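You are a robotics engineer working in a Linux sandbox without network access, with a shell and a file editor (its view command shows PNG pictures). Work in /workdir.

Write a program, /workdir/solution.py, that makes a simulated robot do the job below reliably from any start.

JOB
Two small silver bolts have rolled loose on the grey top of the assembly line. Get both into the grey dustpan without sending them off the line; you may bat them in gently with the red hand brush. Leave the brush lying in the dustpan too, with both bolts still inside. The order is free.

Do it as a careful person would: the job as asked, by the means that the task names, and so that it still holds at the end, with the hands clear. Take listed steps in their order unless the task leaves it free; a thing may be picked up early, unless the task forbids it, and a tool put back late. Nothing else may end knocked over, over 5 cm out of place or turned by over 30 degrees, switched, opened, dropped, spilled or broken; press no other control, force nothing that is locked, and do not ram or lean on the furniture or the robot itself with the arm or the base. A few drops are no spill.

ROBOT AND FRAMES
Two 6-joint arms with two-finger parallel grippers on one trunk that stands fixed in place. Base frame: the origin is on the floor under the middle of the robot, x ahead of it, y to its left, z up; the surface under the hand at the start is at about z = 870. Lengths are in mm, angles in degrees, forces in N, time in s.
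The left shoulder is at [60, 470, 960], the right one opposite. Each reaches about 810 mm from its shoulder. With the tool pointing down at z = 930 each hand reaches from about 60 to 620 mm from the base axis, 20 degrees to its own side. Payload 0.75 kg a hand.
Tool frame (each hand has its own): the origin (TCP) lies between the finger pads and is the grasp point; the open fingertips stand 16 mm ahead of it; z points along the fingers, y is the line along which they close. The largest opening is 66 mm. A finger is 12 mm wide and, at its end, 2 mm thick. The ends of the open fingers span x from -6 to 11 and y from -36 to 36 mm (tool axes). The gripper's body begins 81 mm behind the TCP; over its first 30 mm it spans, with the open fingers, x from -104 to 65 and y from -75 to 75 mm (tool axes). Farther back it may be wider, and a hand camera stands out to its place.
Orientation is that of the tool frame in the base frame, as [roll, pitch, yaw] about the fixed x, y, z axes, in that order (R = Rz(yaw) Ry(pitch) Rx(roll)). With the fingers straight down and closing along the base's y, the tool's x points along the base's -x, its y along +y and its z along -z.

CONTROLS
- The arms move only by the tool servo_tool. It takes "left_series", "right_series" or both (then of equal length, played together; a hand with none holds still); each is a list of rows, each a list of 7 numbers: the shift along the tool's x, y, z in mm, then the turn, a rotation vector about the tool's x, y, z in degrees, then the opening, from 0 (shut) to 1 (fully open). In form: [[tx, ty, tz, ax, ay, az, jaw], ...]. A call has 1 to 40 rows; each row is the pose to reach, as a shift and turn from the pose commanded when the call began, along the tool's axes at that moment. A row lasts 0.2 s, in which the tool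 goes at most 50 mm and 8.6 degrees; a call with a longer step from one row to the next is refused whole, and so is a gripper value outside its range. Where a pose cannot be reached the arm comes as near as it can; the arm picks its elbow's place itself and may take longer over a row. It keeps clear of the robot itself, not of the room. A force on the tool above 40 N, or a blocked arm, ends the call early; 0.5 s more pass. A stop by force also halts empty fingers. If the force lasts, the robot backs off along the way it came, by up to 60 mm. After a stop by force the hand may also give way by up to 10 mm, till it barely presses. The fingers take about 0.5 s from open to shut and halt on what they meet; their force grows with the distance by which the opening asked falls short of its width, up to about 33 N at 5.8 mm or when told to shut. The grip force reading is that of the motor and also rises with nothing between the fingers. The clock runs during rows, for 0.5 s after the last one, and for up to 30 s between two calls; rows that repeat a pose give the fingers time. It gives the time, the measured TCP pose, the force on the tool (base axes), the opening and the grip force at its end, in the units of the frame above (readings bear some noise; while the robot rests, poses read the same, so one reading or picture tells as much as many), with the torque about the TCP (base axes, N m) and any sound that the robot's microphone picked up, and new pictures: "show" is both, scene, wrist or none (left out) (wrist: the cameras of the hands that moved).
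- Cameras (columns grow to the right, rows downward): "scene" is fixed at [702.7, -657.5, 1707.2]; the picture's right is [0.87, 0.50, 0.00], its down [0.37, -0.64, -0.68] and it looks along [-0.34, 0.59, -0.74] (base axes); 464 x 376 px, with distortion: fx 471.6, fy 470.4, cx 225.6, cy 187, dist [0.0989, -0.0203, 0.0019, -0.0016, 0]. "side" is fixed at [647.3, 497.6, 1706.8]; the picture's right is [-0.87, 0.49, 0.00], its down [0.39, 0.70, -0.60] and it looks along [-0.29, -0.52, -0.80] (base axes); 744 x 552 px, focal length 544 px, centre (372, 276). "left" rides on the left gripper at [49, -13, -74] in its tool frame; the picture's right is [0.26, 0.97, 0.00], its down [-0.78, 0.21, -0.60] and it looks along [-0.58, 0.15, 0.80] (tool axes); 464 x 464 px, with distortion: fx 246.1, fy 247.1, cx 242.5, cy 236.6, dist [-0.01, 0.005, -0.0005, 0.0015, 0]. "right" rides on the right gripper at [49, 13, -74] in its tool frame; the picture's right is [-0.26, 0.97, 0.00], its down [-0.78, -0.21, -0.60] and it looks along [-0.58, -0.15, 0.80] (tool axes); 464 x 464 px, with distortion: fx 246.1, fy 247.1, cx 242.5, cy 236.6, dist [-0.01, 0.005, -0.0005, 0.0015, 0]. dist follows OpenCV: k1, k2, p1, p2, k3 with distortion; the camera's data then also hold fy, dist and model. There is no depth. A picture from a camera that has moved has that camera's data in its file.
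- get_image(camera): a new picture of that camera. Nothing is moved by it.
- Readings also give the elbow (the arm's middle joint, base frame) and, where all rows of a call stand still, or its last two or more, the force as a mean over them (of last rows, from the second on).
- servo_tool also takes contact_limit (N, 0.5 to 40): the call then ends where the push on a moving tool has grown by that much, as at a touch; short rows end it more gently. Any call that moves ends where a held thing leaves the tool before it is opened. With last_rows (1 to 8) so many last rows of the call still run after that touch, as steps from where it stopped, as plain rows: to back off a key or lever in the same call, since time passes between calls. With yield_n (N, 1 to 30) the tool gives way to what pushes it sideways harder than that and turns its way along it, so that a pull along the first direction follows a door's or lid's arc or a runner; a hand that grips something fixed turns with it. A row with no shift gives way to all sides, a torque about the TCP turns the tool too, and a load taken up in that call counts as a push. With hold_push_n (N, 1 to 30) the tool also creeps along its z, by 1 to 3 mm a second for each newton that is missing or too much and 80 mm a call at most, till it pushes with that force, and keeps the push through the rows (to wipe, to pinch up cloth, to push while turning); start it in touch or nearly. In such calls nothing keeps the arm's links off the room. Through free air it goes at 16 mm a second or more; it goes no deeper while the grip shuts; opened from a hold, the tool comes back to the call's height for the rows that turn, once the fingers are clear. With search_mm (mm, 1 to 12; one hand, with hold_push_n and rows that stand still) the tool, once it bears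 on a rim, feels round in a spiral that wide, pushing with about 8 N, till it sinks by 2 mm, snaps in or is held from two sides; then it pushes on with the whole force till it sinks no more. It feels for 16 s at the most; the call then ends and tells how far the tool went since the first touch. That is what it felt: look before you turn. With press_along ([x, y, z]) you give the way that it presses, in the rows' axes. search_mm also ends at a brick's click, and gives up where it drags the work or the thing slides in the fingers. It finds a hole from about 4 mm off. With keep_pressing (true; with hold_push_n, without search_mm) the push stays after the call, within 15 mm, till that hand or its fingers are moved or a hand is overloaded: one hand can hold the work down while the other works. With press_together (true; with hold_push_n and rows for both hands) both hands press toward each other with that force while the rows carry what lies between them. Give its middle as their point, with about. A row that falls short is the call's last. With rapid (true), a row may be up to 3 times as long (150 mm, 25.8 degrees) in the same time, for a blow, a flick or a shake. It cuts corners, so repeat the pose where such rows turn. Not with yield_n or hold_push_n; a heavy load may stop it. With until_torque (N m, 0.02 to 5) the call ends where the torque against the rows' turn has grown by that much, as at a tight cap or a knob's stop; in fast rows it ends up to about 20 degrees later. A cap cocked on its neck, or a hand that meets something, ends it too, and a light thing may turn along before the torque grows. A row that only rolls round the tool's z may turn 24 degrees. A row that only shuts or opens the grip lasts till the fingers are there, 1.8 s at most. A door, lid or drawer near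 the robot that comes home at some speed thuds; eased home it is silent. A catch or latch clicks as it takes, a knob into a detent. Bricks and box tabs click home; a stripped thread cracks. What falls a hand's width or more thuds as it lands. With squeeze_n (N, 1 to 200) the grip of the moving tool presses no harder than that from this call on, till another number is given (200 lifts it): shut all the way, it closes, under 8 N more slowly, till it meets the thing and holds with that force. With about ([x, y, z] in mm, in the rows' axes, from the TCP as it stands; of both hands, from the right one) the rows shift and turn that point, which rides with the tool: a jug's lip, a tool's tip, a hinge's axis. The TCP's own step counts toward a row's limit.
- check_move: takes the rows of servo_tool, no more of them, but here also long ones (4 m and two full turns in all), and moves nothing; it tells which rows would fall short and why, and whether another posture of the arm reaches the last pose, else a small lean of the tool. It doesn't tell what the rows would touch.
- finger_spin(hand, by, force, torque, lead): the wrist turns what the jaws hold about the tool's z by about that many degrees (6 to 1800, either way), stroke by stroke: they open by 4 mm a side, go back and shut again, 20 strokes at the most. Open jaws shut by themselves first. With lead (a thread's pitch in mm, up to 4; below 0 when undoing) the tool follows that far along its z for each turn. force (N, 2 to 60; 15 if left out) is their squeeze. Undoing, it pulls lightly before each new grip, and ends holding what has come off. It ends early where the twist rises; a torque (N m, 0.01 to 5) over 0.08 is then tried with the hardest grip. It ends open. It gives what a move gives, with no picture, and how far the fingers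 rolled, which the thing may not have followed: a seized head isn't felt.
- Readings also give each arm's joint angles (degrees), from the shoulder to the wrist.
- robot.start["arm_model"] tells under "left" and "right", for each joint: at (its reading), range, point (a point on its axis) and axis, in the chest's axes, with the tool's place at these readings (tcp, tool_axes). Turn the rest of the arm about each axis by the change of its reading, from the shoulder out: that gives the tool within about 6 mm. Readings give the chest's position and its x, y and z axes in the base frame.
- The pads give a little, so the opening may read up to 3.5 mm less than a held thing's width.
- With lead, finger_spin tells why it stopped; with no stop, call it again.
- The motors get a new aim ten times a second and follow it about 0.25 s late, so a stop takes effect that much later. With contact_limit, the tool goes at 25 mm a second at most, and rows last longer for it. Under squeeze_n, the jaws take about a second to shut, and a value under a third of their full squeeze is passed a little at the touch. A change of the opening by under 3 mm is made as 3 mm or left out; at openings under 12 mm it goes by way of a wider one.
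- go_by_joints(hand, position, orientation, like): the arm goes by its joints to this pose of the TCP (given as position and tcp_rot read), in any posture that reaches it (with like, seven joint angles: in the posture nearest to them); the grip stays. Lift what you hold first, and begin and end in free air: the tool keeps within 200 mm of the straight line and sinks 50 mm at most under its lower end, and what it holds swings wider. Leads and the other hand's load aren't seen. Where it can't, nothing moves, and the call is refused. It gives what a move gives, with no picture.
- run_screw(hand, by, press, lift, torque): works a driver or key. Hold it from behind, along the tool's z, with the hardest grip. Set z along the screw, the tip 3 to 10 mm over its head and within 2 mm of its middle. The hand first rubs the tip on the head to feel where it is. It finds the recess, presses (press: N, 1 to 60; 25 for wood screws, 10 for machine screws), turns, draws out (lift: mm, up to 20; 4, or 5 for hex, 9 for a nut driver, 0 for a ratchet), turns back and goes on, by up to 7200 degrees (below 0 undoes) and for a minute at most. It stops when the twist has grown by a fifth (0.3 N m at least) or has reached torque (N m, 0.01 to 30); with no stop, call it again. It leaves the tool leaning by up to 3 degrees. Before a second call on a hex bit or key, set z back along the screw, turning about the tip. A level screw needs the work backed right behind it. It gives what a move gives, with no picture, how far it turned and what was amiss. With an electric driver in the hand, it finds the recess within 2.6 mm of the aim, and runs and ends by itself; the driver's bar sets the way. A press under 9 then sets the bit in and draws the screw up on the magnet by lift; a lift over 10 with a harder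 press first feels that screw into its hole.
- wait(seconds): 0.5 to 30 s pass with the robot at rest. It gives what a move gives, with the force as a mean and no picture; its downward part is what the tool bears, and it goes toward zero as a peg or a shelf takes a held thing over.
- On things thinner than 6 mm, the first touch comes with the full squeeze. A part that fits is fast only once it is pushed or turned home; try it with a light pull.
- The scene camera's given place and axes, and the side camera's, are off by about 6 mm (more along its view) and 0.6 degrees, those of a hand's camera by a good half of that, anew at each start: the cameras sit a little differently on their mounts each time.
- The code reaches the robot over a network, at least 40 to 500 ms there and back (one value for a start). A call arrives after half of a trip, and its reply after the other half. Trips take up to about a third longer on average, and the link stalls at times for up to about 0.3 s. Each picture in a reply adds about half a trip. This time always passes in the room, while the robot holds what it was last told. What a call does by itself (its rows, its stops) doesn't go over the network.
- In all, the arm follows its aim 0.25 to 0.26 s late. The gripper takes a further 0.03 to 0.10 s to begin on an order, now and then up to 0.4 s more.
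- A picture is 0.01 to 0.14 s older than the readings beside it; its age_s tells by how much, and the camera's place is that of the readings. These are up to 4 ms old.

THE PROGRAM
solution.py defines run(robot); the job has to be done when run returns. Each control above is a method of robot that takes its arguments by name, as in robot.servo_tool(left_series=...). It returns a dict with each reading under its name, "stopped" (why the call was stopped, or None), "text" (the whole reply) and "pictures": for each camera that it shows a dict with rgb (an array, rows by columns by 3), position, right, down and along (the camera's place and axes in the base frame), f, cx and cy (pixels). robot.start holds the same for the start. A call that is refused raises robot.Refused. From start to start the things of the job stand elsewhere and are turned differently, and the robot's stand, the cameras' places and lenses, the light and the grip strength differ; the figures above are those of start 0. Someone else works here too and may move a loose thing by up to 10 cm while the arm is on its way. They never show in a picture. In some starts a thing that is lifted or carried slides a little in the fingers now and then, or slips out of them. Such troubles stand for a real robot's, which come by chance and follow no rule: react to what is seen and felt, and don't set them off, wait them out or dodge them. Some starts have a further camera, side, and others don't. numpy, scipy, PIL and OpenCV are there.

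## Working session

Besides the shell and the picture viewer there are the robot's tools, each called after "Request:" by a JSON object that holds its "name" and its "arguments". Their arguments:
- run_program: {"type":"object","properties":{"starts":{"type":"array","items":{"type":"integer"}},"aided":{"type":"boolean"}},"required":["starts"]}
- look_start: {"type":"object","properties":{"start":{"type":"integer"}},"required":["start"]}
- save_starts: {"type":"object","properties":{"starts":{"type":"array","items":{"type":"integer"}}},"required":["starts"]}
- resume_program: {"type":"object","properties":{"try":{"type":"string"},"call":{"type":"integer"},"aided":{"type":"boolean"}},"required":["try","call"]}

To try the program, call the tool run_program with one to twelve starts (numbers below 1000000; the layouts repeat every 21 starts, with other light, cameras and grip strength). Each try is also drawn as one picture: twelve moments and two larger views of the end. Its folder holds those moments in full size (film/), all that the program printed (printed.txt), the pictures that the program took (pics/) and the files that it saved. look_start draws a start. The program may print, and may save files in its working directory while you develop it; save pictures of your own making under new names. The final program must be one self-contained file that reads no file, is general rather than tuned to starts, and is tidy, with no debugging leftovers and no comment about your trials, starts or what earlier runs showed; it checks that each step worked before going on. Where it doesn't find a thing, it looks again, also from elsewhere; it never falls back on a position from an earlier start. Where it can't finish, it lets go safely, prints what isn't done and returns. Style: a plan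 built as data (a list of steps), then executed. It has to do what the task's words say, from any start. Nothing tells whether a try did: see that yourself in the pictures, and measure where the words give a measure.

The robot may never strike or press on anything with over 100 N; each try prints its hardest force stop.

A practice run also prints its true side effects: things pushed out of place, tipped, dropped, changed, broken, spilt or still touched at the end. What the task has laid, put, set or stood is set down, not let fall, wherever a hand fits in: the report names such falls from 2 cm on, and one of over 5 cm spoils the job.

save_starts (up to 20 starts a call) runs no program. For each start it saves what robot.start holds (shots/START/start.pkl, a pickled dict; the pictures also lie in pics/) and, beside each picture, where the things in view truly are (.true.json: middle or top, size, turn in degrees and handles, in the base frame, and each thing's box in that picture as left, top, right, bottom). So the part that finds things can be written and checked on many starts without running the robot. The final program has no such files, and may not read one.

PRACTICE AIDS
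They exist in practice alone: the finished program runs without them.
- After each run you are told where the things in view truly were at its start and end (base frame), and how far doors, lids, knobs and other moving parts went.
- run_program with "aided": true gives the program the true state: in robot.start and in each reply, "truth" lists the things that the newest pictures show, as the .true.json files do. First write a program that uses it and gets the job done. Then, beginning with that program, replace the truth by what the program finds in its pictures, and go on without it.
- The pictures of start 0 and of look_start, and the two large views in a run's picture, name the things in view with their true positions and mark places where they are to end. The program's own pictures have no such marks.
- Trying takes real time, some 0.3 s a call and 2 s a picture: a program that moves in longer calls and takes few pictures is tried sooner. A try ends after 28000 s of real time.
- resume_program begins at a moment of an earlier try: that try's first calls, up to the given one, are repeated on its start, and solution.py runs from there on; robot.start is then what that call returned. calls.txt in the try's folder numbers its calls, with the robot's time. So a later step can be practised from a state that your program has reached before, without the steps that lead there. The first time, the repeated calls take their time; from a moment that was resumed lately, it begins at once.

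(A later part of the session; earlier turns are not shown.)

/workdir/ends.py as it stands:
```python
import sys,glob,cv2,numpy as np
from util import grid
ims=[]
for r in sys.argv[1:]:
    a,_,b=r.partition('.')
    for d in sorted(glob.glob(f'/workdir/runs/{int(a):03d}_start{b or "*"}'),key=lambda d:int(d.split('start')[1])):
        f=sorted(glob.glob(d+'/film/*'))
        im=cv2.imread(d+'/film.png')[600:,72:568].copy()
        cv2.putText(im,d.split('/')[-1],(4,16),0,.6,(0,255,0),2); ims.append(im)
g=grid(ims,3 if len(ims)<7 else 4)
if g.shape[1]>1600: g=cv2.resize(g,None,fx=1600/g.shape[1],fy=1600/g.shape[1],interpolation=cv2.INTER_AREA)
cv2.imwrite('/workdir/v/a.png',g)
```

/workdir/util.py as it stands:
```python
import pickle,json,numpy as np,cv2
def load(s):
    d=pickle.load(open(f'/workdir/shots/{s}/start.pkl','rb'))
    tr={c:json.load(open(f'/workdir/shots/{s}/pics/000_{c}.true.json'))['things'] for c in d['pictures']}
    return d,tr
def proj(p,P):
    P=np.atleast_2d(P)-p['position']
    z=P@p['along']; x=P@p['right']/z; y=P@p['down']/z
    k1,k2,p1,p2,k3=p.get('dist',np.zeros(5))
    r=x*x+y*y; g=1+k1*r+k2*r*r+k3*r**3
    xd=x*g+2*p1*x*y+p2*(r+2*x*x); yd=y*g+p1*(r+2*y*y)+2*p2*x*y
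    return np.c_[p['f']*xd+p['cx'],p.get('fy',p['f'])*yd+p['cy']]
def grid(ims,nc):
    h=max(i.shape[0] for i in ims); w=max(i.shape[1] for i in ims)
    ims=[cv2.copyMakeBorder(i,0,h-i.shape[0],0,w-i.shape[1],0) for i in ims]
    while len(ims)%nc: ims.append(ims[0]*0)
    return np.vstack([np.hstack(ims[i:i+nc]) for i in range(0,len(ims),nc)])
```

Request:
{"name": "run_program", "arguments": {"starts": [1000,1001,1002,1003,1004,1005,1006,1007,1008,1009,1010,1011]}}

```text
start 1000: the program ran to its end; ended at 353 s after 143 calls; force stops 0; side effects: none; picture: runs/037_start1000/film.png
truly, at the start (base frame, mm): terminal bolt middle [446.0, 205.0, 875.0], turned -53.0 degrees; dustpan middle [523.0, -10.0, 902.0], turned -27.0 degrees; terminal bolt middle [731.0, 302.0, 875.0], turned -88.0 degrees; hand brush middle [542.0, -260.0, 909.0], turned 1.0 degrees
truly, at the end (base frame, mm): terminal bolt middle [575.0, 44.0, 879.0], turned -24.0 degrees; dustpan middle [523.0, -10.0, 902.0], turned -27.0 degrees; terminal bolt middle [525.0, 27.0, 878.0], turned -106.0 degrees; hand brush middle [510.0, -60.0, 912.0], turned 21.0 degrees; wired breaker chassis middle [386.0, -637.0, 915.0], turned -89.0 degrees; wired breaker chassis middle [564.0, -518.0, 915.0], turned -91.0 degrees; wired breaker chassis middle [387.0, -756.0, 915.0], turned -89.0 degrees; wired breaker chassis middle [568.0, -636.0, 915.0], turned -92.0 degrees
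Both bolts and the brush lie in the dustpan.

start 1001: the program ran to its end; ended at 318 s after 133 calls; force stops 2, the hardest at 40 N; side effects: none; picture: runs/037_start1001/film.png
truly, at the start (base frame, mm): terminal bolt middle [481.0, 232.0, 875.0], turned -133.0 degrees; dustpan middle [516.0, -4.0, 902.0], turned -12.0 degrees; terminal bolt middle [601.0, 231.0, 875.0], turned -22.0 degrees; hand brush middle [329.0, -274.0, 909.0], turned -30.0 degrees
truly, at the end (base frame, mm): terminal bolt middle [542.0, 5.0, 879.0], turned 133.0 degrees; dustpan middle [516.0, -4.0, 902.0], turned -12.0 degrees; terminal bolt middle [556.0, 49.0, 879.0], turned -22.0 degrees; hand brush middle [567.0, -84.0, 913.0], turned 60.0 degrees; wired breaker chassis middle [336.0, -686.0, 915.0], turned -89.0 degrees; wired breaker chassis middle [514.0, -568.0, 915.0], turned -91.0 degrees; wired breaker chassis middle [518.0, -686.0, 915.0], turned -91.0 degrees; wired breaker chassis middle [338.0, -806.0, 915.0], turned -89.0 degrees
Both bolts and the brush lie in the dustpan.

start 1002: the program ran to its end; ended at 256 s after 115 calls; force stops 0; side effects: none; picture: runs/037_start1002/film.png
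truly, at the start (base frame, mm): terminal bolt middle [478.0, 152.0, 875.0], turned -25.0 degrees; dustpan middle [581.0, -61.0, 902.0], turned 170.0 degrees; terminal bolt middle [590.0, 194.0, 875.0], turned -21.0 degrees; hand brush middle [395.0, -319.0, 909.0], turned -28.0 degrees
truly, at the end (base frame, mm): terminal bolt middle [535.0, 8.0, 879.0], turned -30.0 degrees; dustpan middle [581.0, -61.0, 902.0], turned 170.0 degrees; terminal bolt middle [498.0, -15.0, 879.0], turned -50.0 degrees; hand brush middle [565.0, -40.0, 912.0], turned -141.0 degrees; wired breaker chassis middle [386.0, -736.0, 915.0], turned -89.0 degrees; wired breaker chassis middle [564.0, -618.0, 915.0], turned -91.0 degrees
Both bolts and the brush lie in the dustpan.

start 1003: the program ran to its end; ended at 335 s after 133 calls; force stops 0; side effects: none; picture: runs/037_start1003/film.png
truly, at the start (base frame, mm): terminal bolt middle [498.0, 244.0, 875.0], turned 54.0 degrees; dustpan middle [564.0, -15.0, 902.0], turned -1.0 degrees; terminal bolt middle [642.0, 317.0, 875.0], turned 74.0 degrees; hand brush middle [563.0, -304.0, 909.0], turned 155.0 degrees
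truly, at the end (base frame, mm): terminal bolt middle [598.0, 51.0, 879.0], turned 5.0 degrees; dustpan middle [564.0, -15.0, 902.0], turned -1.0 degrees; terminal bolt middle [587.0, 15.0, 879.0], turned -46.0 degrees; hand brush middle [649.0, -2.0, 913.0], turned -133.0 degrees; wired breaker chassis middle [386.0, -687.0, 915.0], turned -89.0 degrees; wired breaker chassis middle [564.0, -568.0, 915.0], turned -91.0 degrees; wired breaker chassis middle [568.0, -686.0, 915.0], turned -92.0 degrees; wired breaker chassis middle [387.0, -806.0, 915.0], turned -89.0 degrees
Both bolts and the brush lie in the dustpan.

start 1004: the program ran to its end; ended at 295 s after 133 calls; force stops 1, the hardest at 40 N; side effects: none; picture: runs/037_start1004/film.png
truly, at the start (base frame, mm): terminal bolt middle [687.0, 250.0, 875.0], turned -11.0 degrees; dustpan middle [628.0, -18.0, 902.0], turned 161.0 degrees; terminal bolt middle [760.0, 189.0, 875.0], turned -101.0 degrees; hand brush middle [554.0, -306.0, 909.0], turned 165.0 degrees; trip coil middle [106.0, 990.0, 1257.0], turned -170.0 degrees; crate middle [10.0, 990.0, 1269.0], turned -179.0 degrees; trip coil middle [101.0, 1050.0, 1257.0], turned -165.0 degrees
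truly, at the end (base frame, mm): terminal bolt middle [584.0, 52.0, 879.0], turned -38.0 degrees; dustpan middle [628.0, -18.0, 902.0], turned 161.0 degrees; terminal bolt middle [542.0, 14.0, 879.0], turned -132.0 degrees; hand brush middle [617.0, 5.0, 912.0], turned -151.0 degrees; wired breaker chassis middle [436.0, -686.0, 915.0], turned -89.0 degrees; wired breaker chassis middle [614.0, -568.0, 915.0], turned -91.0 degrees
Both bolts and the brush lie in the dustpan.

start 1005: the program ran to its end; ended at 303 s after 130 calls; force stops 0; side effects: none; picture: runs/037_start1005/film.png
truly, at the start (base frame, mm): terminal bolt middle [330.0, 292.0, 875.0], turned -56.0 degrees; dustpan middle [564.0, 64.0, 902.0], turned -84.0 degrees; terminal bolt middle [506.0, 363.0, 875.0], turned 144.0 degrees; hand brush middle [390.0, -166.0, 909.0], turned 5.0 degrees
truly, at the end (base frame, mm): terminal bolt middle [496.0, 38.0, 879.0], turned -75.0 degrees; dustpan middle [564.0, 64.0, 902.0], turned -84.0 degrees; terminal bolt middle [615.0, -15.0, 879.0], turned 130.0 degrees; hand brush middle [515.0, -17.0, 913.0], turned 36.0 degrees; wired breaker chassis middle [336.0, -587.0, 915.0], turned -89.0 degrees; wired breaker chassis middle [514.0, -468.0, 915.0], turned -91.0 degrees; wired breaker chassis middle [518.0, -586.0, 915.0], turned -92.0 degrees; wired breaker chassis middle [337.0, -706.0, 915.0], turned -89.0 degrees; wired breaker chassis middle [515.0, -703.0, 915.0], turned -89.0 degrees
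Both bolts and the brush lie in the dustpan.

start 1006: the program ran to its end; ended at 302 s after 123 calls; force stops 0; side effects: none; picture: runs/037_start1006/film.png
truly, at the start (base frame, mm): terminal bolt middle [550.0, 173.0, 875.0], turned -20.0 degrees; dustpan middle [512.0, -40.0, 902.0], turned -4.0 degrees; terminal bolt middle [636.0, 225.0, 875.0], turned -48.0 degrees; hand brush middle [566.0, -345.0, 909.0], turned 100.0 degrees
truly, at the end (base frame, mm): terminal bolt middle [554.0, 23.0, 879.0], turned -14.0 degrees; dustpan middle [512.0, -40.0, 902.0], turned -4.0 degrees; terminal bolt middle [548.0, -9.0, 879.0], turned -65.0 degrees; hand brush middle [526.0, -111.0, 912.0], turned 44.0 degrees; wired breaker chassis middle [336.0, -687.0, 915.0], turned -89.0 degrees; wired breaker chassis middle [514.0, -568.0, 915.0], turned -91.0 degrees; wired breaker chassis middle [518.0, -686.0, 915.0], turned -92.0 degrees; wired breaker chassis middle [337.0, -806.0, 915.0], turned -89.0 degrees
Both bolts and the brush lie in the dustpan.

start 1007: the program ran to its end; ended at 296 s after 126 calls; force stops 0; side effects: none; picture: runs/037_start1007/film.png
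truly, at the start (base frame, mm): terminal bolt middle [513.0, 251.0, 875.0], turned 67.0 degrees; dustpan middle [452.0, 0.0, 902.0], turned 0.0 degrees; terminal bolt middle [668.0, 197.0, 875.0], turned 10.0 degrees; hand brush middle [596.0, -237.0, 909.0], turned -145.0 degrees
truly, at the end (base frame, mm): terminal bolt middle [454.0, 62.0, 879.0], turned 1.0 degrees; dustpan middle [452.0, 0.0, 902.0], turned 0.0 degrees; terminal bolt middle [466.0, 25.0, 879.0], turned -2.0 degrees; hand brush middle [529.0, 25.0, 913.0], turned -120.0 degrees; wired breaker chassis middle [336.0, -687.0, 915.0], turned -89.0 degrees; wired breaker chassis middle [514.0, -568.0, 915.0], turned -91.0 degrees; wired breaker chassis middle [518.0, -686.0, 915.0], turned -92.0 degrees; wired breaker chassis middle [337.0, -806.0, 915.0], turned -89.0 degrees
Both bolts and the brush lie in the dustpan.

start 1008: the program ran to its end; ended at 303 s after 117 calls; force stops 0; side effects: none; picture: runs/037_start1008/film.png
truly, at the start (base frame, mm): terminal bolt middle [554.0, 283.0, 875.0], turned 167.0 degrees; dustpan middle [560.0, -15.0, 902.0], turned 85.0 degrees; terminal bolt middle [525.0, 203.0, 875.0], turned -139.0 degrees; hand brush middle [403.0, -360.0, 909.0], turned 47.0 degrees
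truly, at the end (base frame, mm): terminal bolt middle [568.0, 0.0, 879.0], turned 137.0 degrees; dustpan middle [560.0, -15.0, 902.0], turned 86.0 degrees; terminal bolt middle [617.0, 29.0, 879.0], turned 147.0 degrees; hand brush middle [490.0, -3.0, 912.0], turned 44.0 degrees; wired breaker chassis middle [336.0, -686.0, 915.0], turned -89.0 degrees; wired breaker chassis middle [514.0, -568.0, 915.0], turned -91.0 degrees; wired breaker chassis middle [518.0, -686.0, 915.0], turned -91.0 degrees; wired breaker chassis middle [338.0, -806.0, 915.0], turned -89.0 degrees
Both bolts and the brush lie in the dustpan.

start 1009: the program ran to its end; ended at 314 s after 132 calls; force stops 0; side effects: none; picture: runs/037_start1009/film.png
truly, at the start (base frame, mm): terminal bolt middle [317.0, 210.0, 875.0], turned 117.0 degrees; dustpan middle [534.0, -44.0, 902.0], turned 9.0 degrees; terminal bolt middle [470.0, 291.0, 875.0], turned -19.0 degrees; hand brush middle [403.0, -324.0, 909.0], turned -21.0 degrees
truly, at the end (base frame, mm): terminal bolt middle [577.0, 46.0, 879.0], turned 125.0 degrees; dustpan middle [534.0, -44.0, 902.0], turned 9.0 degrees; terminal bolt middle [560.0, 14.0, 879.0], turned -67.0 degrees; hand brush middle [559.0, -94.0, 912.0], turned 57.0 degrees; wired breaker chassis middle [336.0, -687.0, 915.0], turned -89.0 degrees; wired breaker chassis middle [514.0, -568.0, 915.0], turned -91.0 degrees; wired breaker chassis middle [518.0, -686.0, 915.0], turned -92.0 degrees; wired breaker chassis middle [337.0, -806.0, 915.0], turned -89.0 degrees
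Both bolts and the brush lie in the dustpan.

start 1010: the program ran to its end; ended at 312 s after 123 calls; force stops 0; side effects: none; picture: runs/037_start1010/film.png
truly, at the start (base frame, mm): terminal bolt middle [628.0, 144.0, 875.0], turned -4.0 degrees; dustpan middle [524.0, -30.0, 902.0], turned 5.0 degrees; terminal bolt middle [690.0, 320.0, 875.0], turned 86.0 degrees; hand brush middle [638.0, -286.0, 909.0], turned 155.0 degrees
truly, at the end (base frame, mm): terminal bolt middle [531.0, 49.0, 879.0], turned -97.0 degrees; dustpan middle [524.0, -30.0, 902.0], turned 5.0 degrees; terminal bolt middle [553.0, 25.0, 879.0], turned 109.0 degrees; hand brush middle [585.0, -3.0, 913.0], turned -115.0 degrees; wired breaker chassis middle [436.0, -686.0, 915.0], turned -89.0 degrees; wired breaker chassis middle [614.0, -568.0, 915.0], turned -91.0 degrees
Both bolts and the brush lie in the dustpan.

start 1011: the program ran to its end; ended at 293 s after 129 calls; force stops 0; side effects: none; picture: runs/037_start1011/film.png
truly, at the start (base frame, mm): terminal bolt middle [508.0, 264.0, 875.0], turned -87.0 degrees; dustpan middle [520.0, -10.0, 902.0], turned -2.0 degrees; terminal bolt middle [642.0, 301.0, 875.0], turned -6.0 degrees; hand brush middle [737.0, -258.0, 909.0], turned -153.0 degrees
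truly, at the end (base frame, mm): terminal bolt middle [581.0, 65.0, 879.0], turned -72.0 degrees; dustpan middle [520.0, -10.0, 902.0], turned -2.0 degrees; terminal bolt middle [552.0, 51.0, 879.0], turned -84.0 degrees; hand brush middle [583.0, 17.0, 913.0], turned -122.0 degrees; wired breaker chassis middle [486.0, -687.0, 915.0], turned -89.0 degrees
Both bolts and the brush lie in the dustpan.
```

```bash
cd /workdir; ls runs/037_start1000; python3 ends.py 37
```

```text
calls.txt
film
film.png
pics
printed.txt
solution.py
```

View /workdir/v/a.png

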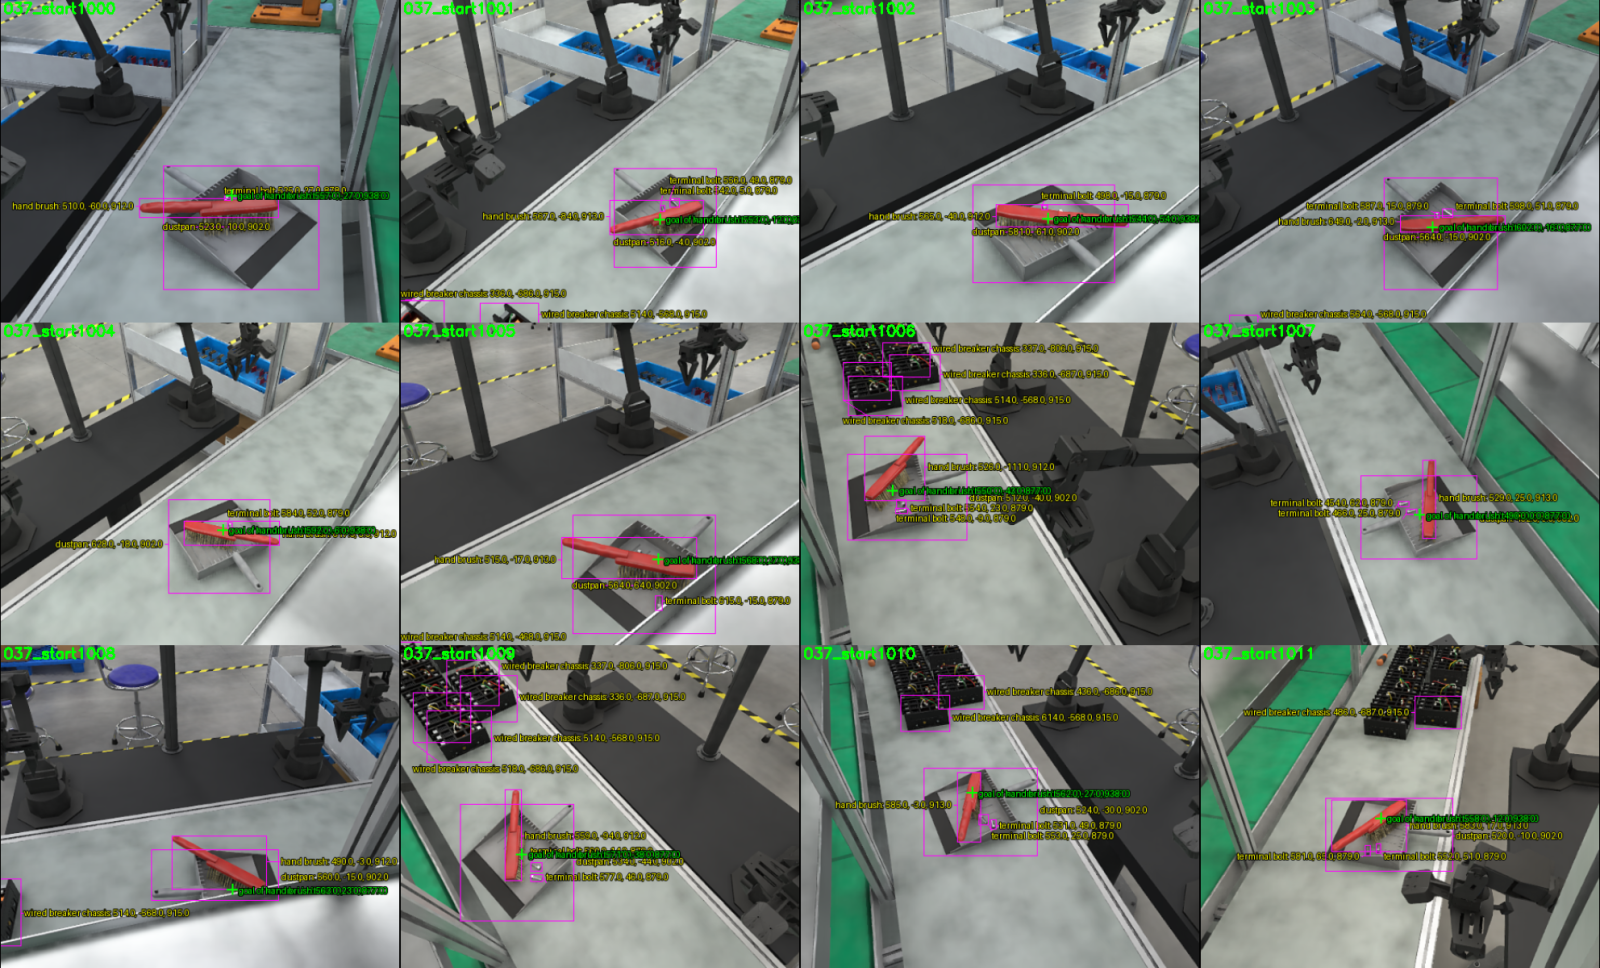

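```bash
cd /workdir; cat > meas.py <<'EOF'
import sys,numpy as np
for l in sys.stdin:
    n=[float(x) for x in l.split()]; s,px,py,yaw=n[:4]; c,si=np.cos(np.radians(yaw)),np.sin(np.radians(yaw))
    f=lambda x,y:(round((x-px)*c+(y-py)*si-41.8),round(-(x-px)*si+(y-py)*c))
    P=[f(*n[i:i+2]) for i in (4,6,8)]
    print(int(s),'bolts',P[:2],'brush',P[2],'OK' if all(abs(u)<78 and abs(v)<112 for u,v in P) else 'CHECK')
EOF
python3 meas.py <<'EOF'
1000 523 -10 -27 575 44 525 27 510 -60
1001 516 -4 -12 542 5 556 49 567 -84
1002 581 -61 170 535 8 498 -15 565 -40
1003 564 -15 -1 598 51 587 15 649 -2
1004 628 -18 161 584 52 542 14 617 5
1005 564 64 -84 496 38 615 -15 515 -17
1006 512 -40 -4 554 23 548 -9 526 -111
1007 452 0 0 454 62 466 25 529 25
1008 560 -15 86 568 0 617 29 490 -3
1009 534 -44 9 577 46 560 14 559 -94
1010 524 -30 5 531 49 553 25 585 -3
1011 520 -10 -2 581 65 552 51 583 17
EOF
```

```text
1000 bolts [(-20, 72), (-57, 34)] brush (-31, -50) OK
1001 bolts [(-18, 14), (-14, 60)] brush (25, -68) OK
1002 bolts [(15, -60), (48, -31)] brush (-22, -18) OK
1003 bolts [(-9, 67), (-19, 30)] brush (43, 14) OK
1004 bolts [(23, -52), (50, -2)] brush (-24, -18) OK
1005 bolts [(-23, -70), (42, 42)] brush (34, -57) OK
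1006 bolts [(-4, 66), (-8, 33)] brush (-23, -70) OK
1007 bolts [(-40, 62), (-28, 25)] brush (35, 25) OK
1008 bolts [(-26, -7), (6, -54)] brush (-35, 71) OK
1009 bolts [(15, 82), (-7, 53)] brush (-25, -53) OK
1010 bolts [(-28, 78), (-8, 52)] brush (21, 22) OK
1011 bolts [(17, 77), (-12, 62)] brush (20, 29) OK
```

Request:
{"name": "run_program", "arguments": {"starts": [1012,1013,1014,1015,1016,1017,1018,1019,1020,1035,1056,1025]}}

```text
start 1012: the program ran to its end; ended at 307 s after 132 calls; force stops 0; side effects: none; picture: runs/038_start1012/film.png
truly, at the start (base frame, mm): terminal bolt middle [395.0, 292.0, 875.0], turned 43.0 degrees; dustpan middle [496.0, 36.0, 902.0], turned 4.0 degrees; terminal bolt middle [647.0, 211.0, 875.0], turned -42.0 degrees; hand brush middle [593.0, -245.0, 909.0], turned -21.0 degrees
truly, at the end (base frame, mm): terminal bolt middle [492.0, 100.0, 879.0], turned 3.0 degrees; dustpan middle [496.0, 36.0, 902.0], turned 4.0 degrees; terminal bolt middle [539.0, 88.0, 879.0], turned -46.0 degrees; hand brush middle [518.0, -30.0, 912.0], turned 52.0 degrees; wired breaker chassis middle [386.0, -636.0, 915.0], turned -89.0 degrees; wired breaker chassis middle [564.0, -518.0, 915.0], turned -91.0 degrees; wired breaker chassis middle [388.0, -756.0, 915.0], turned -89.0 degrees; wired breaker chassis middle [568.0, -636.0, 915.0], turned -91.0 degrees
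Both bolts and the brush lie in the dustpan.

start 1013: the program ran to its end; ended at 329 s after 113 calls; force stops 0; side effects: none; picture: runs/038_start1013/film.png
truly, at the start (base frame, mm): terminal bolt middle [453.0, 274.0, 875.0], turned 2.0 degrees; dustpan middle [452.0, 100.0, 902.0], turned 0.0 degrees; terminal bolt middle [528.0, 273.0, 875.0], turned -103.0 degrees; hand brush middle [456.0, -169.0, 909.0], turned 128.0 degrees; wired breaker chassis middle [336.0, -586.0, 915.0], turned -89.0 degrees; wired breaker chassis middle [514.0, -468.0, 915.0], turned -91.0 degrees; wired breaker chassis middle [338.0, -706.0, 915.0], turned -89.0 degrees; wired breaker chassis middle [518.0, -586.0, 915.0], turned -91.0 degrees; wired breaker chassis middle [515.0, -703.0, 915.0], turned -89.0 degrees
truly, at the end (base frame, mm): terminal bolt middle [514.0, 191.0, 879.0], turned -91.0 degrees; dustpan middle [455.0, 100.0, 902.0], turned 0.0 degrees; terminal bolt middle [477.0, 152.0, 879.0], turned -36.0 degrees; hand brush middle [538.0, 129.0, 913.0], turned -121.0 degrees; wired breaker chassis middle [336.0, -586.0, 915.0], turned -89.0 degrees; wired breaker chassis middle [514.0, -468.0, 915.0], turned -91.0 degrees; wired breaker chassis middle [338.0, -706.0, 915.0], turned -89.0 degrees; wired breaker chassis middle [518.0, -586.0, 915.0], turned -91.0 degrees; wired breaker chassis middle [515.0, -703.0, 915.0], turned -89.0 degrees
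Both bolts and the brush lie in the dustpan.

start 1014: the program ran to its end; ended at 422 s after 163 calls; force stops 0; side effects: none; picture: runs/038_start1014/film.png
truly, at the start (base frame, mm): terminal bolt middle [611.0, 214.0, 875.0], turned -136.0 degrees; dustpan middle [602.0, 50.0, 902.0], turned 0.0 degrees; terminal bolt middle [732.0, 238.0, 875.0], turned -147.0 degrees; hand brush middle [727.0, -170.0, 909.0], turned 158.0 degrees
truly, at the end (base frame, mm): terminal bolt middle [619.0, 122.0, 879.0], turned -177.0 degrees; dustpan middle [602.0, 50.0, 902.0], turned 0.0 degrees; terminal bolt middle [625.0, 106.0, 879.0], turned 174.0 degrees; hand brush middle [634.0, -8.0, 912.0], turned 59.0 degrees; wired breaker chassis middle [486.0, -637.0, 915.0], turned -89.0 degrees; wired breaker chassis middle [487.0, -756.0, 915.0], turned -89.0 degrees; wired breaker chassis middle [664.0, -518.0, 915.0], turned -91.0 degrees
Both bolts and the brush lie in the dustpan.

start 1015: the program ran to its end; ended at 342 s after 127 calls; force stops 0; side effects: none; picture: runs/038_start1015/film.png
truly, at the start (base frame, mm): terminal bolt middle [576.0, 228.0, 875.0], turned 25.0 degrees; dustpan middle [559.0, 0.0, 902.0], turned 176.0 degrees; terminal bolt middle [645.0, 290.0, 875.0], turned 55.0 degrees; hand brush middle [495.0, -336.0, 909.0], turned -90.0 degrees
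truly, at the end (base frame, mm): terminal bolt middle [515.0, 76.0, 879.0], turned 2.0 degrees; dustpan middle [559.0, 0.0, 902.0], turned 176.0 degrees; terminal bolt middle [556.0, -37.0, 879.0], turned -46.0 degrees; hand brush middle [543.0, 27.0, 912.0], turned -136.0 degrees; wired breaker chassis middle [386.0, -737.0, 915.0], turned -89.0 degrees; wired breaker chassis middle [564.0, -618.0, 915.0], turned -91.0 degrees
Both bolts and the brush lie in the dustpan.

start 1016: the program ran to its end; ended at 302 s after 129 calls; force stops 0; side effects: none; picture: runs/038_start1016/film.png
truly, at the start (base frame, mm): terminal bolt middle [541.0, 199.0, 875.0], turned -31.0 degrees; dustpan middle [552.0, 50.0, 902.0], turned 0.0 degrees; terminal bolt middle [614.0, 202.0, 875.0], turned -56.0 degrees; hand brush middle [646.0, -208.0, 909.0], turned 22.0 degrees
truly, at the end (base frame, mm): terminal bolt middle [585.0, 77.0, 879.0], turned -18.0 degrees; dustpan middle [552.0, 50.0, 902.0], turned 0.0 degrees; terminal bolt middle [577.0, 109.0, 879.0], turned -7.0 degrees; hand brush middle [573.0, -16.0, 912.0], turned 48.0 degrees; wired breaker chassis middle [436.0, -637.0, 915.0], turned -89.0 degrees; wired breaker chassis middle [614.0, -518.0, 915.0], turned -91.0 degrees; wired breaker chassis middle [437.0, -756.0, 915.0], turned -89.0 degrees; wired breaker chassis middle [618.0, -636.0, 915.0], turned -92.0 degrees
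Both bolts and the brush lie in the dustpan.

start 1017: the program ran to its end; ended at 347 s after 129 calls; force stops 0; side effects: none; picture: runs/038_start1017/film.png
truly, at the start (base frame, mm): terminal bolt middle [571.0, 308.0, 875.0], turned 143.0 degrees; dustpan middle [609.0, 52.0, 902.0], turned 164.0 degrees; terminal bolt middle [661.0, 298.0, 875.0], turned -18.0 degrees; hand brush middle [518.0, -289.0, 909.0], turned 16.0 degrees
truly, at the end (base frame, mm): terminal bolt middle [609.0, 48.0, 879.0], turned 151.0 degrees; dustpan middle [609.0, 52.0, 902.0], turned 164.0 degrees; terminal bolt middle [575.0, 3.0, 879.0], turned -43.0 degrees; hand brush middle [529.0, 46.0, 913.0], turned 43.0 degrees; wired breaker chassis middle [436.0, -686.0, 915.0], turned -89.0 degrees; wired breaker chassis middle [614.0, -568.0, 915.0], turned -91.0 degrees; wired breaker chassis middle [438.0, -806.0, 915.0], turned -89.0 degrees
Both bolts and the brush lie in the dustpan.

start 1018: the program ran to its end; ended at 319 s after 133 calls; force stops 0; side effects: none; picture: runs/038_start1018/film.png
truly, at the start (base frame, mm): terminal bolt middle [369.0, 185.0, 875.0], turned 150.0 degrees; dustpan middle [588.0, -13.0, 902.0], turned -92.0 degrees; terminal bolt middle [613.0, 245.0, 875.0], turned -106.0 degrees; hand brush middle [425.0, -325.0, 909.0], turned 26.0 degrees
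truly, at the end (base frame, mm): terminal bolt middle [527.0, -82.0, 879.0], turned 146.0 degrees; dustpan middle [588.0, -13.0, 902.0], turned -92.0 degrees; terminal bolt middle [528.0, -45.0, 879.0], turned -59.0 degrees; hand brush middle [575.0, -103.0, 913.0], turned 39.0 degrees; wired breaker chassis middle [336.0, -687.0, 915.0], turned -89.0 degrees; wired breaker chassis middle [514.0, -568.0, 915.0], turned -91.0 degrees; wired breaker chassis middle [518.0, -686.0, 915.0], turned -92.0 degrees; wired breaker chassis middle [337.0, -806.0, 915.0], turned -89.0 degrees
Both bolts and the brush lie in the dustpan.

start 1019: the program ran to its end; ended at 328 s after 128 calls; force stops 0; side effects: none; picture: runs/038_start1019/film.png
truly, at the start (base frame, mm): terminal bolt middle [648.0, 218.0, 875.0], turned 32.0 degrees; dustpan middle [482.0, -61.0, 902.0], turned -12.0 degrees; terminal bolt middle [549.0, 161.0, 875.0], turned -155.0 degrees; hand brush middle [634.0, -275.0, 909.0], turned 175.0 degrees
truly, at the end (base frame, mm): terminal bolt middle [502.0, 20.0, 879.0], turned -12.0 degrees; dustpan middle [482.0, -61.0, 902.0], turned -12.0 degrees; terminal bolt middle [520.0, -5.0, 879.0], turned 166.0 degrees; hand brush middle [569.0, -35.0, 913.0], turned -132.0 degrees; wired breaker chassis middle [436.0, -736.0, 915.0], turned -89.0 degrees; wired breaker chassis middle [614.0, -618.0, 915.0], turned -91.0 degrees
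Both bolts and the brush lie in the dustpan.

start 1020: the program ran to its end; ended at 288 s after 117 calls; force stops 0; side effects: none; picture: runs/038_start1020/film.png
truly, at the start (base frame, mm): terminal bolt middle [472.0, 301.0, 875.0], turned -12.0 degrees; dustpan middle [499.0, 71.0, 902.0], turned -178.0 degrees; terminal bolt middle [685.0, 253.0, 875.0], turned 103.0 degrees; hand brush middle [508.0, -225.0, 909.0], turned -14.0 degrees
truly, at the end (base frame, mm): terminal bolt middle [489.0, 30.0, 879.0], turned -29.0 degrees; dustpan middle [498.0, 70.0, 902.0], turned -178.0 degrees; terminal bolt middle [466.0, -7.0, 879.0], turned 97.0 degrees; hand brush middle [425.0, 17.0, 913.0], turned 62.0 degrees; wired breaker chassis middle [336.0, -587.0, 915.0], turned -89.0 degrees; wired breaker chassis middle [514.0, -468.0, 915.0], turned -91.0 degrees; wired breaker chassis middle [337.0, -706.0, 915.0], turned -89.0 degrees; wired breaker chassis middle [518.0, -586.0, 915.0], turned -92.0 degrees; wired breaker chassis middle [515.0, -703.0, 915.0], turned -89.0 degrees
Both bolts and the brush lie in the dustpan.

start 1035: the program ran to its end; ended at 451 s after 174 calls; force stops 0; side effects: none; picture: runs/038_start1035/film.png
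truly, at the start (base frame, mm): terminal bolt middle [611.0, 214.0, 875.0], turned -136.0 degrees; dustpan middle [602.0, 50.0, 902.0], turned 0.0 degrees; terminal bolt middle [732.0, 238.0, 875.0], turned -147.0 degrees; hand brush middle [727.0, -170.0, 909.0], turned 158.0 degrees
truly, at the end (base frame, mm): terminal bolt middle [627.0, 111.0, 879.0], turned -91.0 degrees; dustpan middle [602.0, 50.0, 902.0], turned 0.0 degrees; terminal bolt middle [600.0, 134.0, 879.0], turned 173.0 degrees; hand brush middle [632.0, 15.0, 912.0], turned 60.0 degrees; wired breaker chassis middle [486.0, -637.0, 915.0], turned -89.0 degrees; wired breaker chassis middle [487.0, -756.0, 915.0], turned -89.0 degrees; wired breaker chassis middle [664.0, -518.0, 915.0], turned -91.0 degrees
Setback in 'put one bolt in the dustpan': the bolt is no longer where it was seen
Both bolts and the brush lie in the dustpan.

start 1056: the program ran to its end; ended at 427 s after 161 calls; force stops 1, the hardest at 40 N; side effects: none; picture: runs/038_start1056/film.png
truly, at the start (base frame, mm): terminal bolt middle [611.0, 215.0, 875.0], turned -136.0 degrees; dustpan middle [602.0, 50.0, 902.0], turned 0.0 degrees; terminal bolt middle [732.0, 239.0, 875.0], turned -147.0 degrees; hand brush middle [727.0, -170.0, 909.0], turned 158.0 degrees
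truly, at the end (base frame, mm): terminal bolt middle [706.0, 156.0, 879.0], turned 169.0 degrees; dustpan middle [690.0, 85.0, 902.0], turned -1.0 degrees; terminal bolt middle [713.0, 112.0, 879.0], turned -111.0 degrees; hand brush middle [689.0, 12.0, 912.0], turned 47.0 degrees; wired breaker chassis middle [486.0, -636.0, 915.0], turned -89.0 degrees; wired breaker chassis middle [488.0, -756.0, 915.0], turned -89.0 degrees; wired breaker chassis middle [664.0, -518.0, 915.0], turned -91.0 degrees
Both bolts and the brush lie in the dustpan.

start 1025: the program ran to its end; ended at 313 s after 132 calls; force stops 2, the hardest at 40 N; side effects: none; picture: runs/038_start1025/film.png
truly, at the start (base frame, mm): terminal bolt middle [687.0, 250.0, 875.0], turned -11.0 degrees; dustpan middle [628.0, -18.0, 902.0], turned 161.0 degrees; terminal bolt middle [760.0, 189.0, 875.0], turned -101.0 degrees; hand brush middle [554.0, -306.0, 909.0], turned 165.0 degrees
truly, at the end (base frame, mm): terminal bolt middle [598.0, 47.0, 879.0], turned -38.0 degrees; dustpan middle [628.0, -18.0, 902.0], turned 161.0 degrees; terminal bolt middle [585.0, -72.0, 879.0], turned -135.0 degrees; hand brush middle [618.0, -1.0, 912.0], turned -151.0 degrees; wired breaker chassis middle [436.0, -686.0, 915.0], turned -89.0 degrees; wired breaker chassis middle [614.0, -568.0, 915.0], turned -91.0 degrees; wired breaker chassis middle [438.0, -806.0, 915.0], turned -89.0 degrees
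Both bolts and the brush lie in the dustpan.
```

```bash
cd /workdir
python3 meas.py <<'EOF'
1012 496 36 4 492 100 539 88 518 -30
1013 455 100 0 514 191 477 152 538 129
1014 602 50 0 619 122 625 106 634 -8
1015 559 0 176 515 76 556 -37 543 27
1016 552 50 0 585 77 577 109 573 -16
1017 609 52 164 609 48 575 3 529 46
1018 588 -13 -92 527 -82 528 -45 575 -103
1019 482 -61 -12 502 20 520 -5 569 -35
1020 498 70 -178 489 30 466 -7 425 17
1035 602 50 0 627 111 600 134 632 15
1056 690 85 -1 706 156 713 112 689 12
1025 628 -18 161 598 47 585 -72 618 -1
EOF
python3 ends.py 38; cmp solution.py runs/038_start1056/solution.py && echo same; grep -il "stop" runs/03[78]_*/calls.txt; head -5 runs/038_start1056/calls.txt | cut -c1-200
```

```text
1012 bolts [(-41, 64), (5, 49)] brush (-24, -67) OK
1013 bolts [(17, 91), (-20, 52)] brush (41, 29) OK
1014 bolts [(-25, 72), (-19, 56)] brush (-10, -58) OK
1015 bolts [(7, -73), (-41, 37)] brush (-24, -26) OK
1016 bolts [(-9, 27), (-17, 59)] brush (-21, -66) OK
1017 bolts [(-43, 4), (-23, 56)] brush (33, 28) OK
1018 bolts [(29, -59), (-8, -59)] brush (49, -10) OK
1019 bolts [(-39, 83), (-16, 63)] brush (38, 44) OK
1020 bolts [(-31, 40), (-7, 76)] brush (33, 50) OK
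1035 bolts [(-17, 61), (-44, 84)] brush (-12, -35) OK
1056 bolts [(-27, 71), (-19, 27)] brush (-42, -73) OK
1025 bolts [(8, -52), (-19, 65)] brush (-27, -13) OK
same
1 1.4 s servo_tool
2 2.4 s go_by_joints
3 3.9 s servo_tool
4 5.6 s servo_tool
5 6.5 s go_by_joints
```

View /workdir/v/a.png

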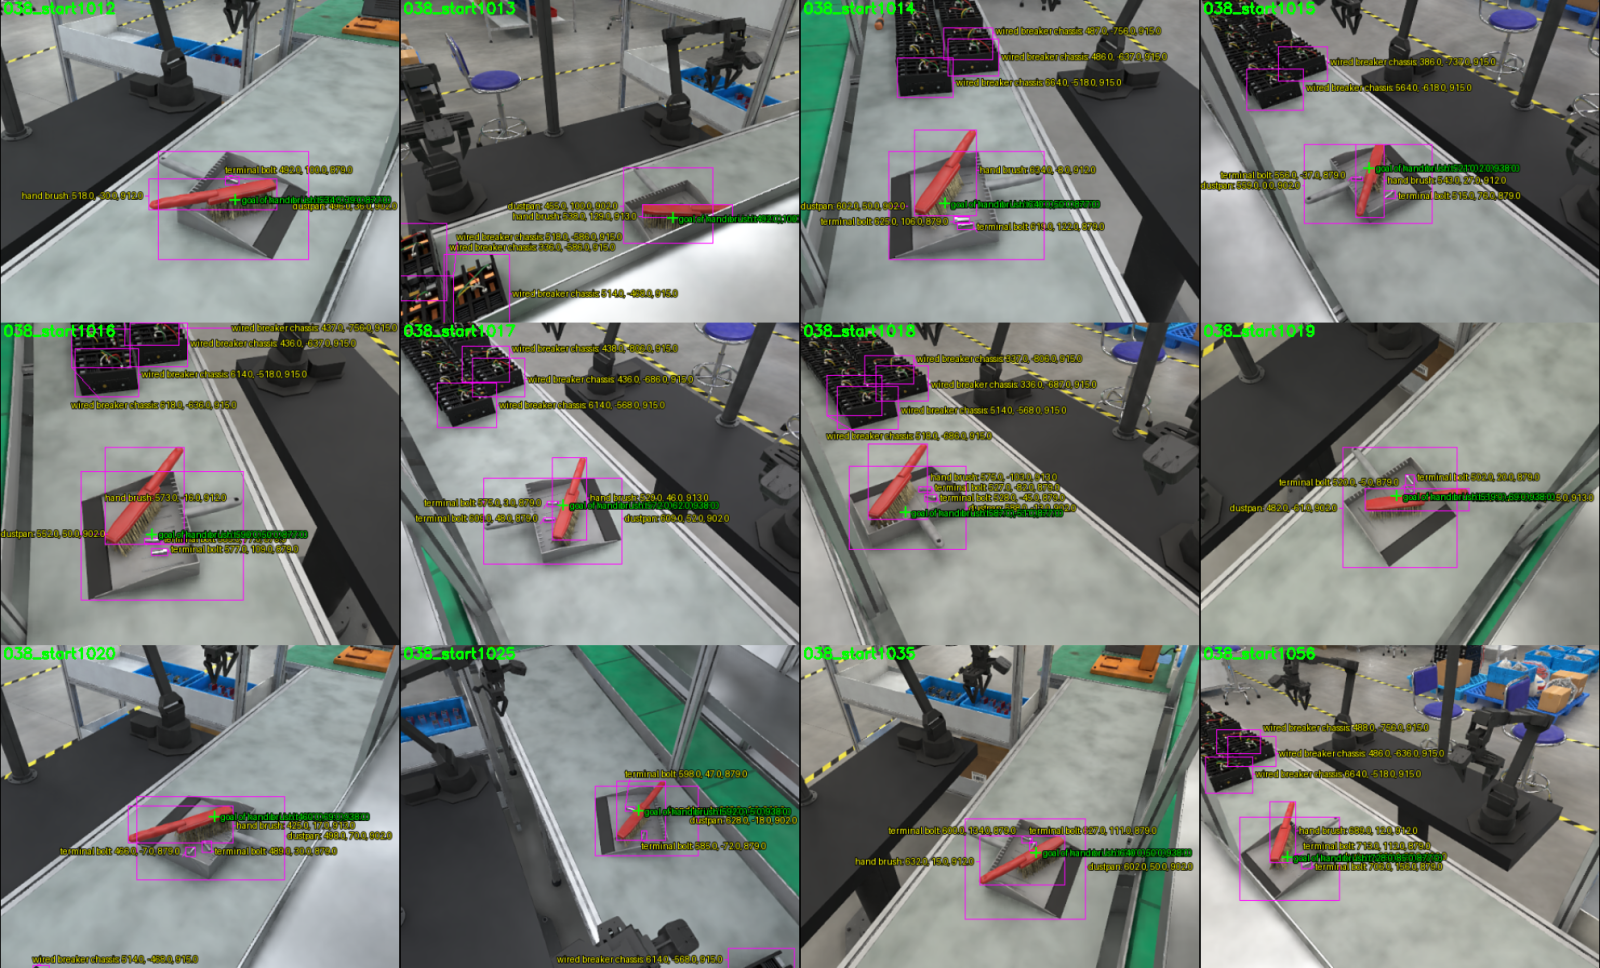

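View /workdir/runs/038_start1056/film.png

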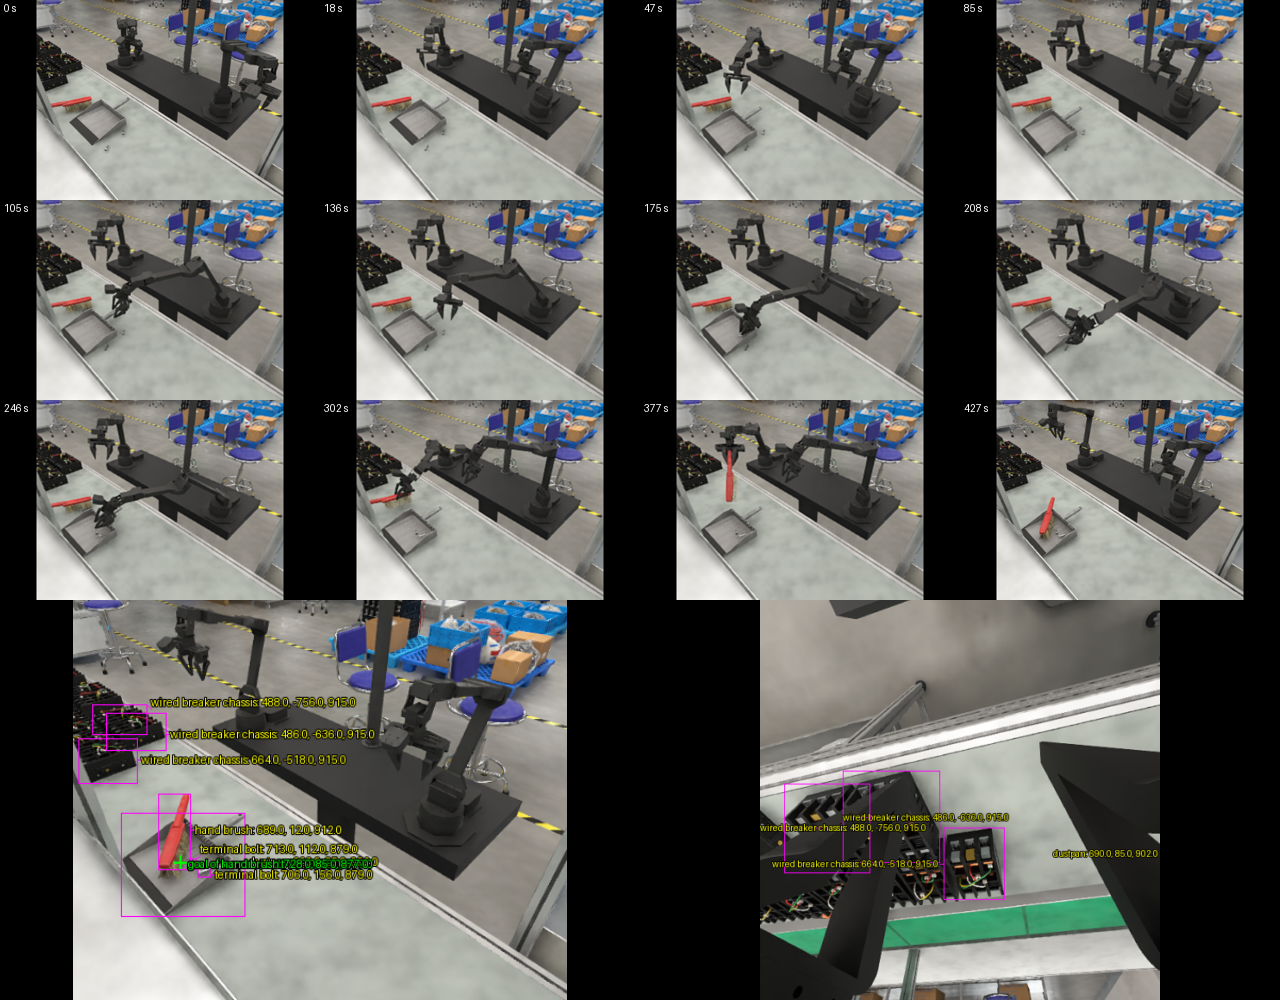

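```bash
cd /workdir; grep -n -i -E "truth|pickle|open\(|debug|trial|layout|todo|print\(" solution.py; echo ---; awk 'length>120' solution.py | wc -l; python3 -m py_compile solution.py && echo compiles; for d in runs/03[78]_*; do cmp -s solution.py $d/solution.py || echo differs $d; done; cat runs/03[78]_*/printed.txt | sort | uniq -c
```

```text
1731:            print(f"Setback in '{step.name}': {setback}")
1739:    print("Not done: " + "; ".join(undone) if undone else "Both bolts and the brush lie in the dustpan.")
---
0
compiles
     24 Both bolts and the brush lie in the dustpan.
      1 Setback in 'put one bolt in the dustpan': the bolt is no longer where it was seen
```

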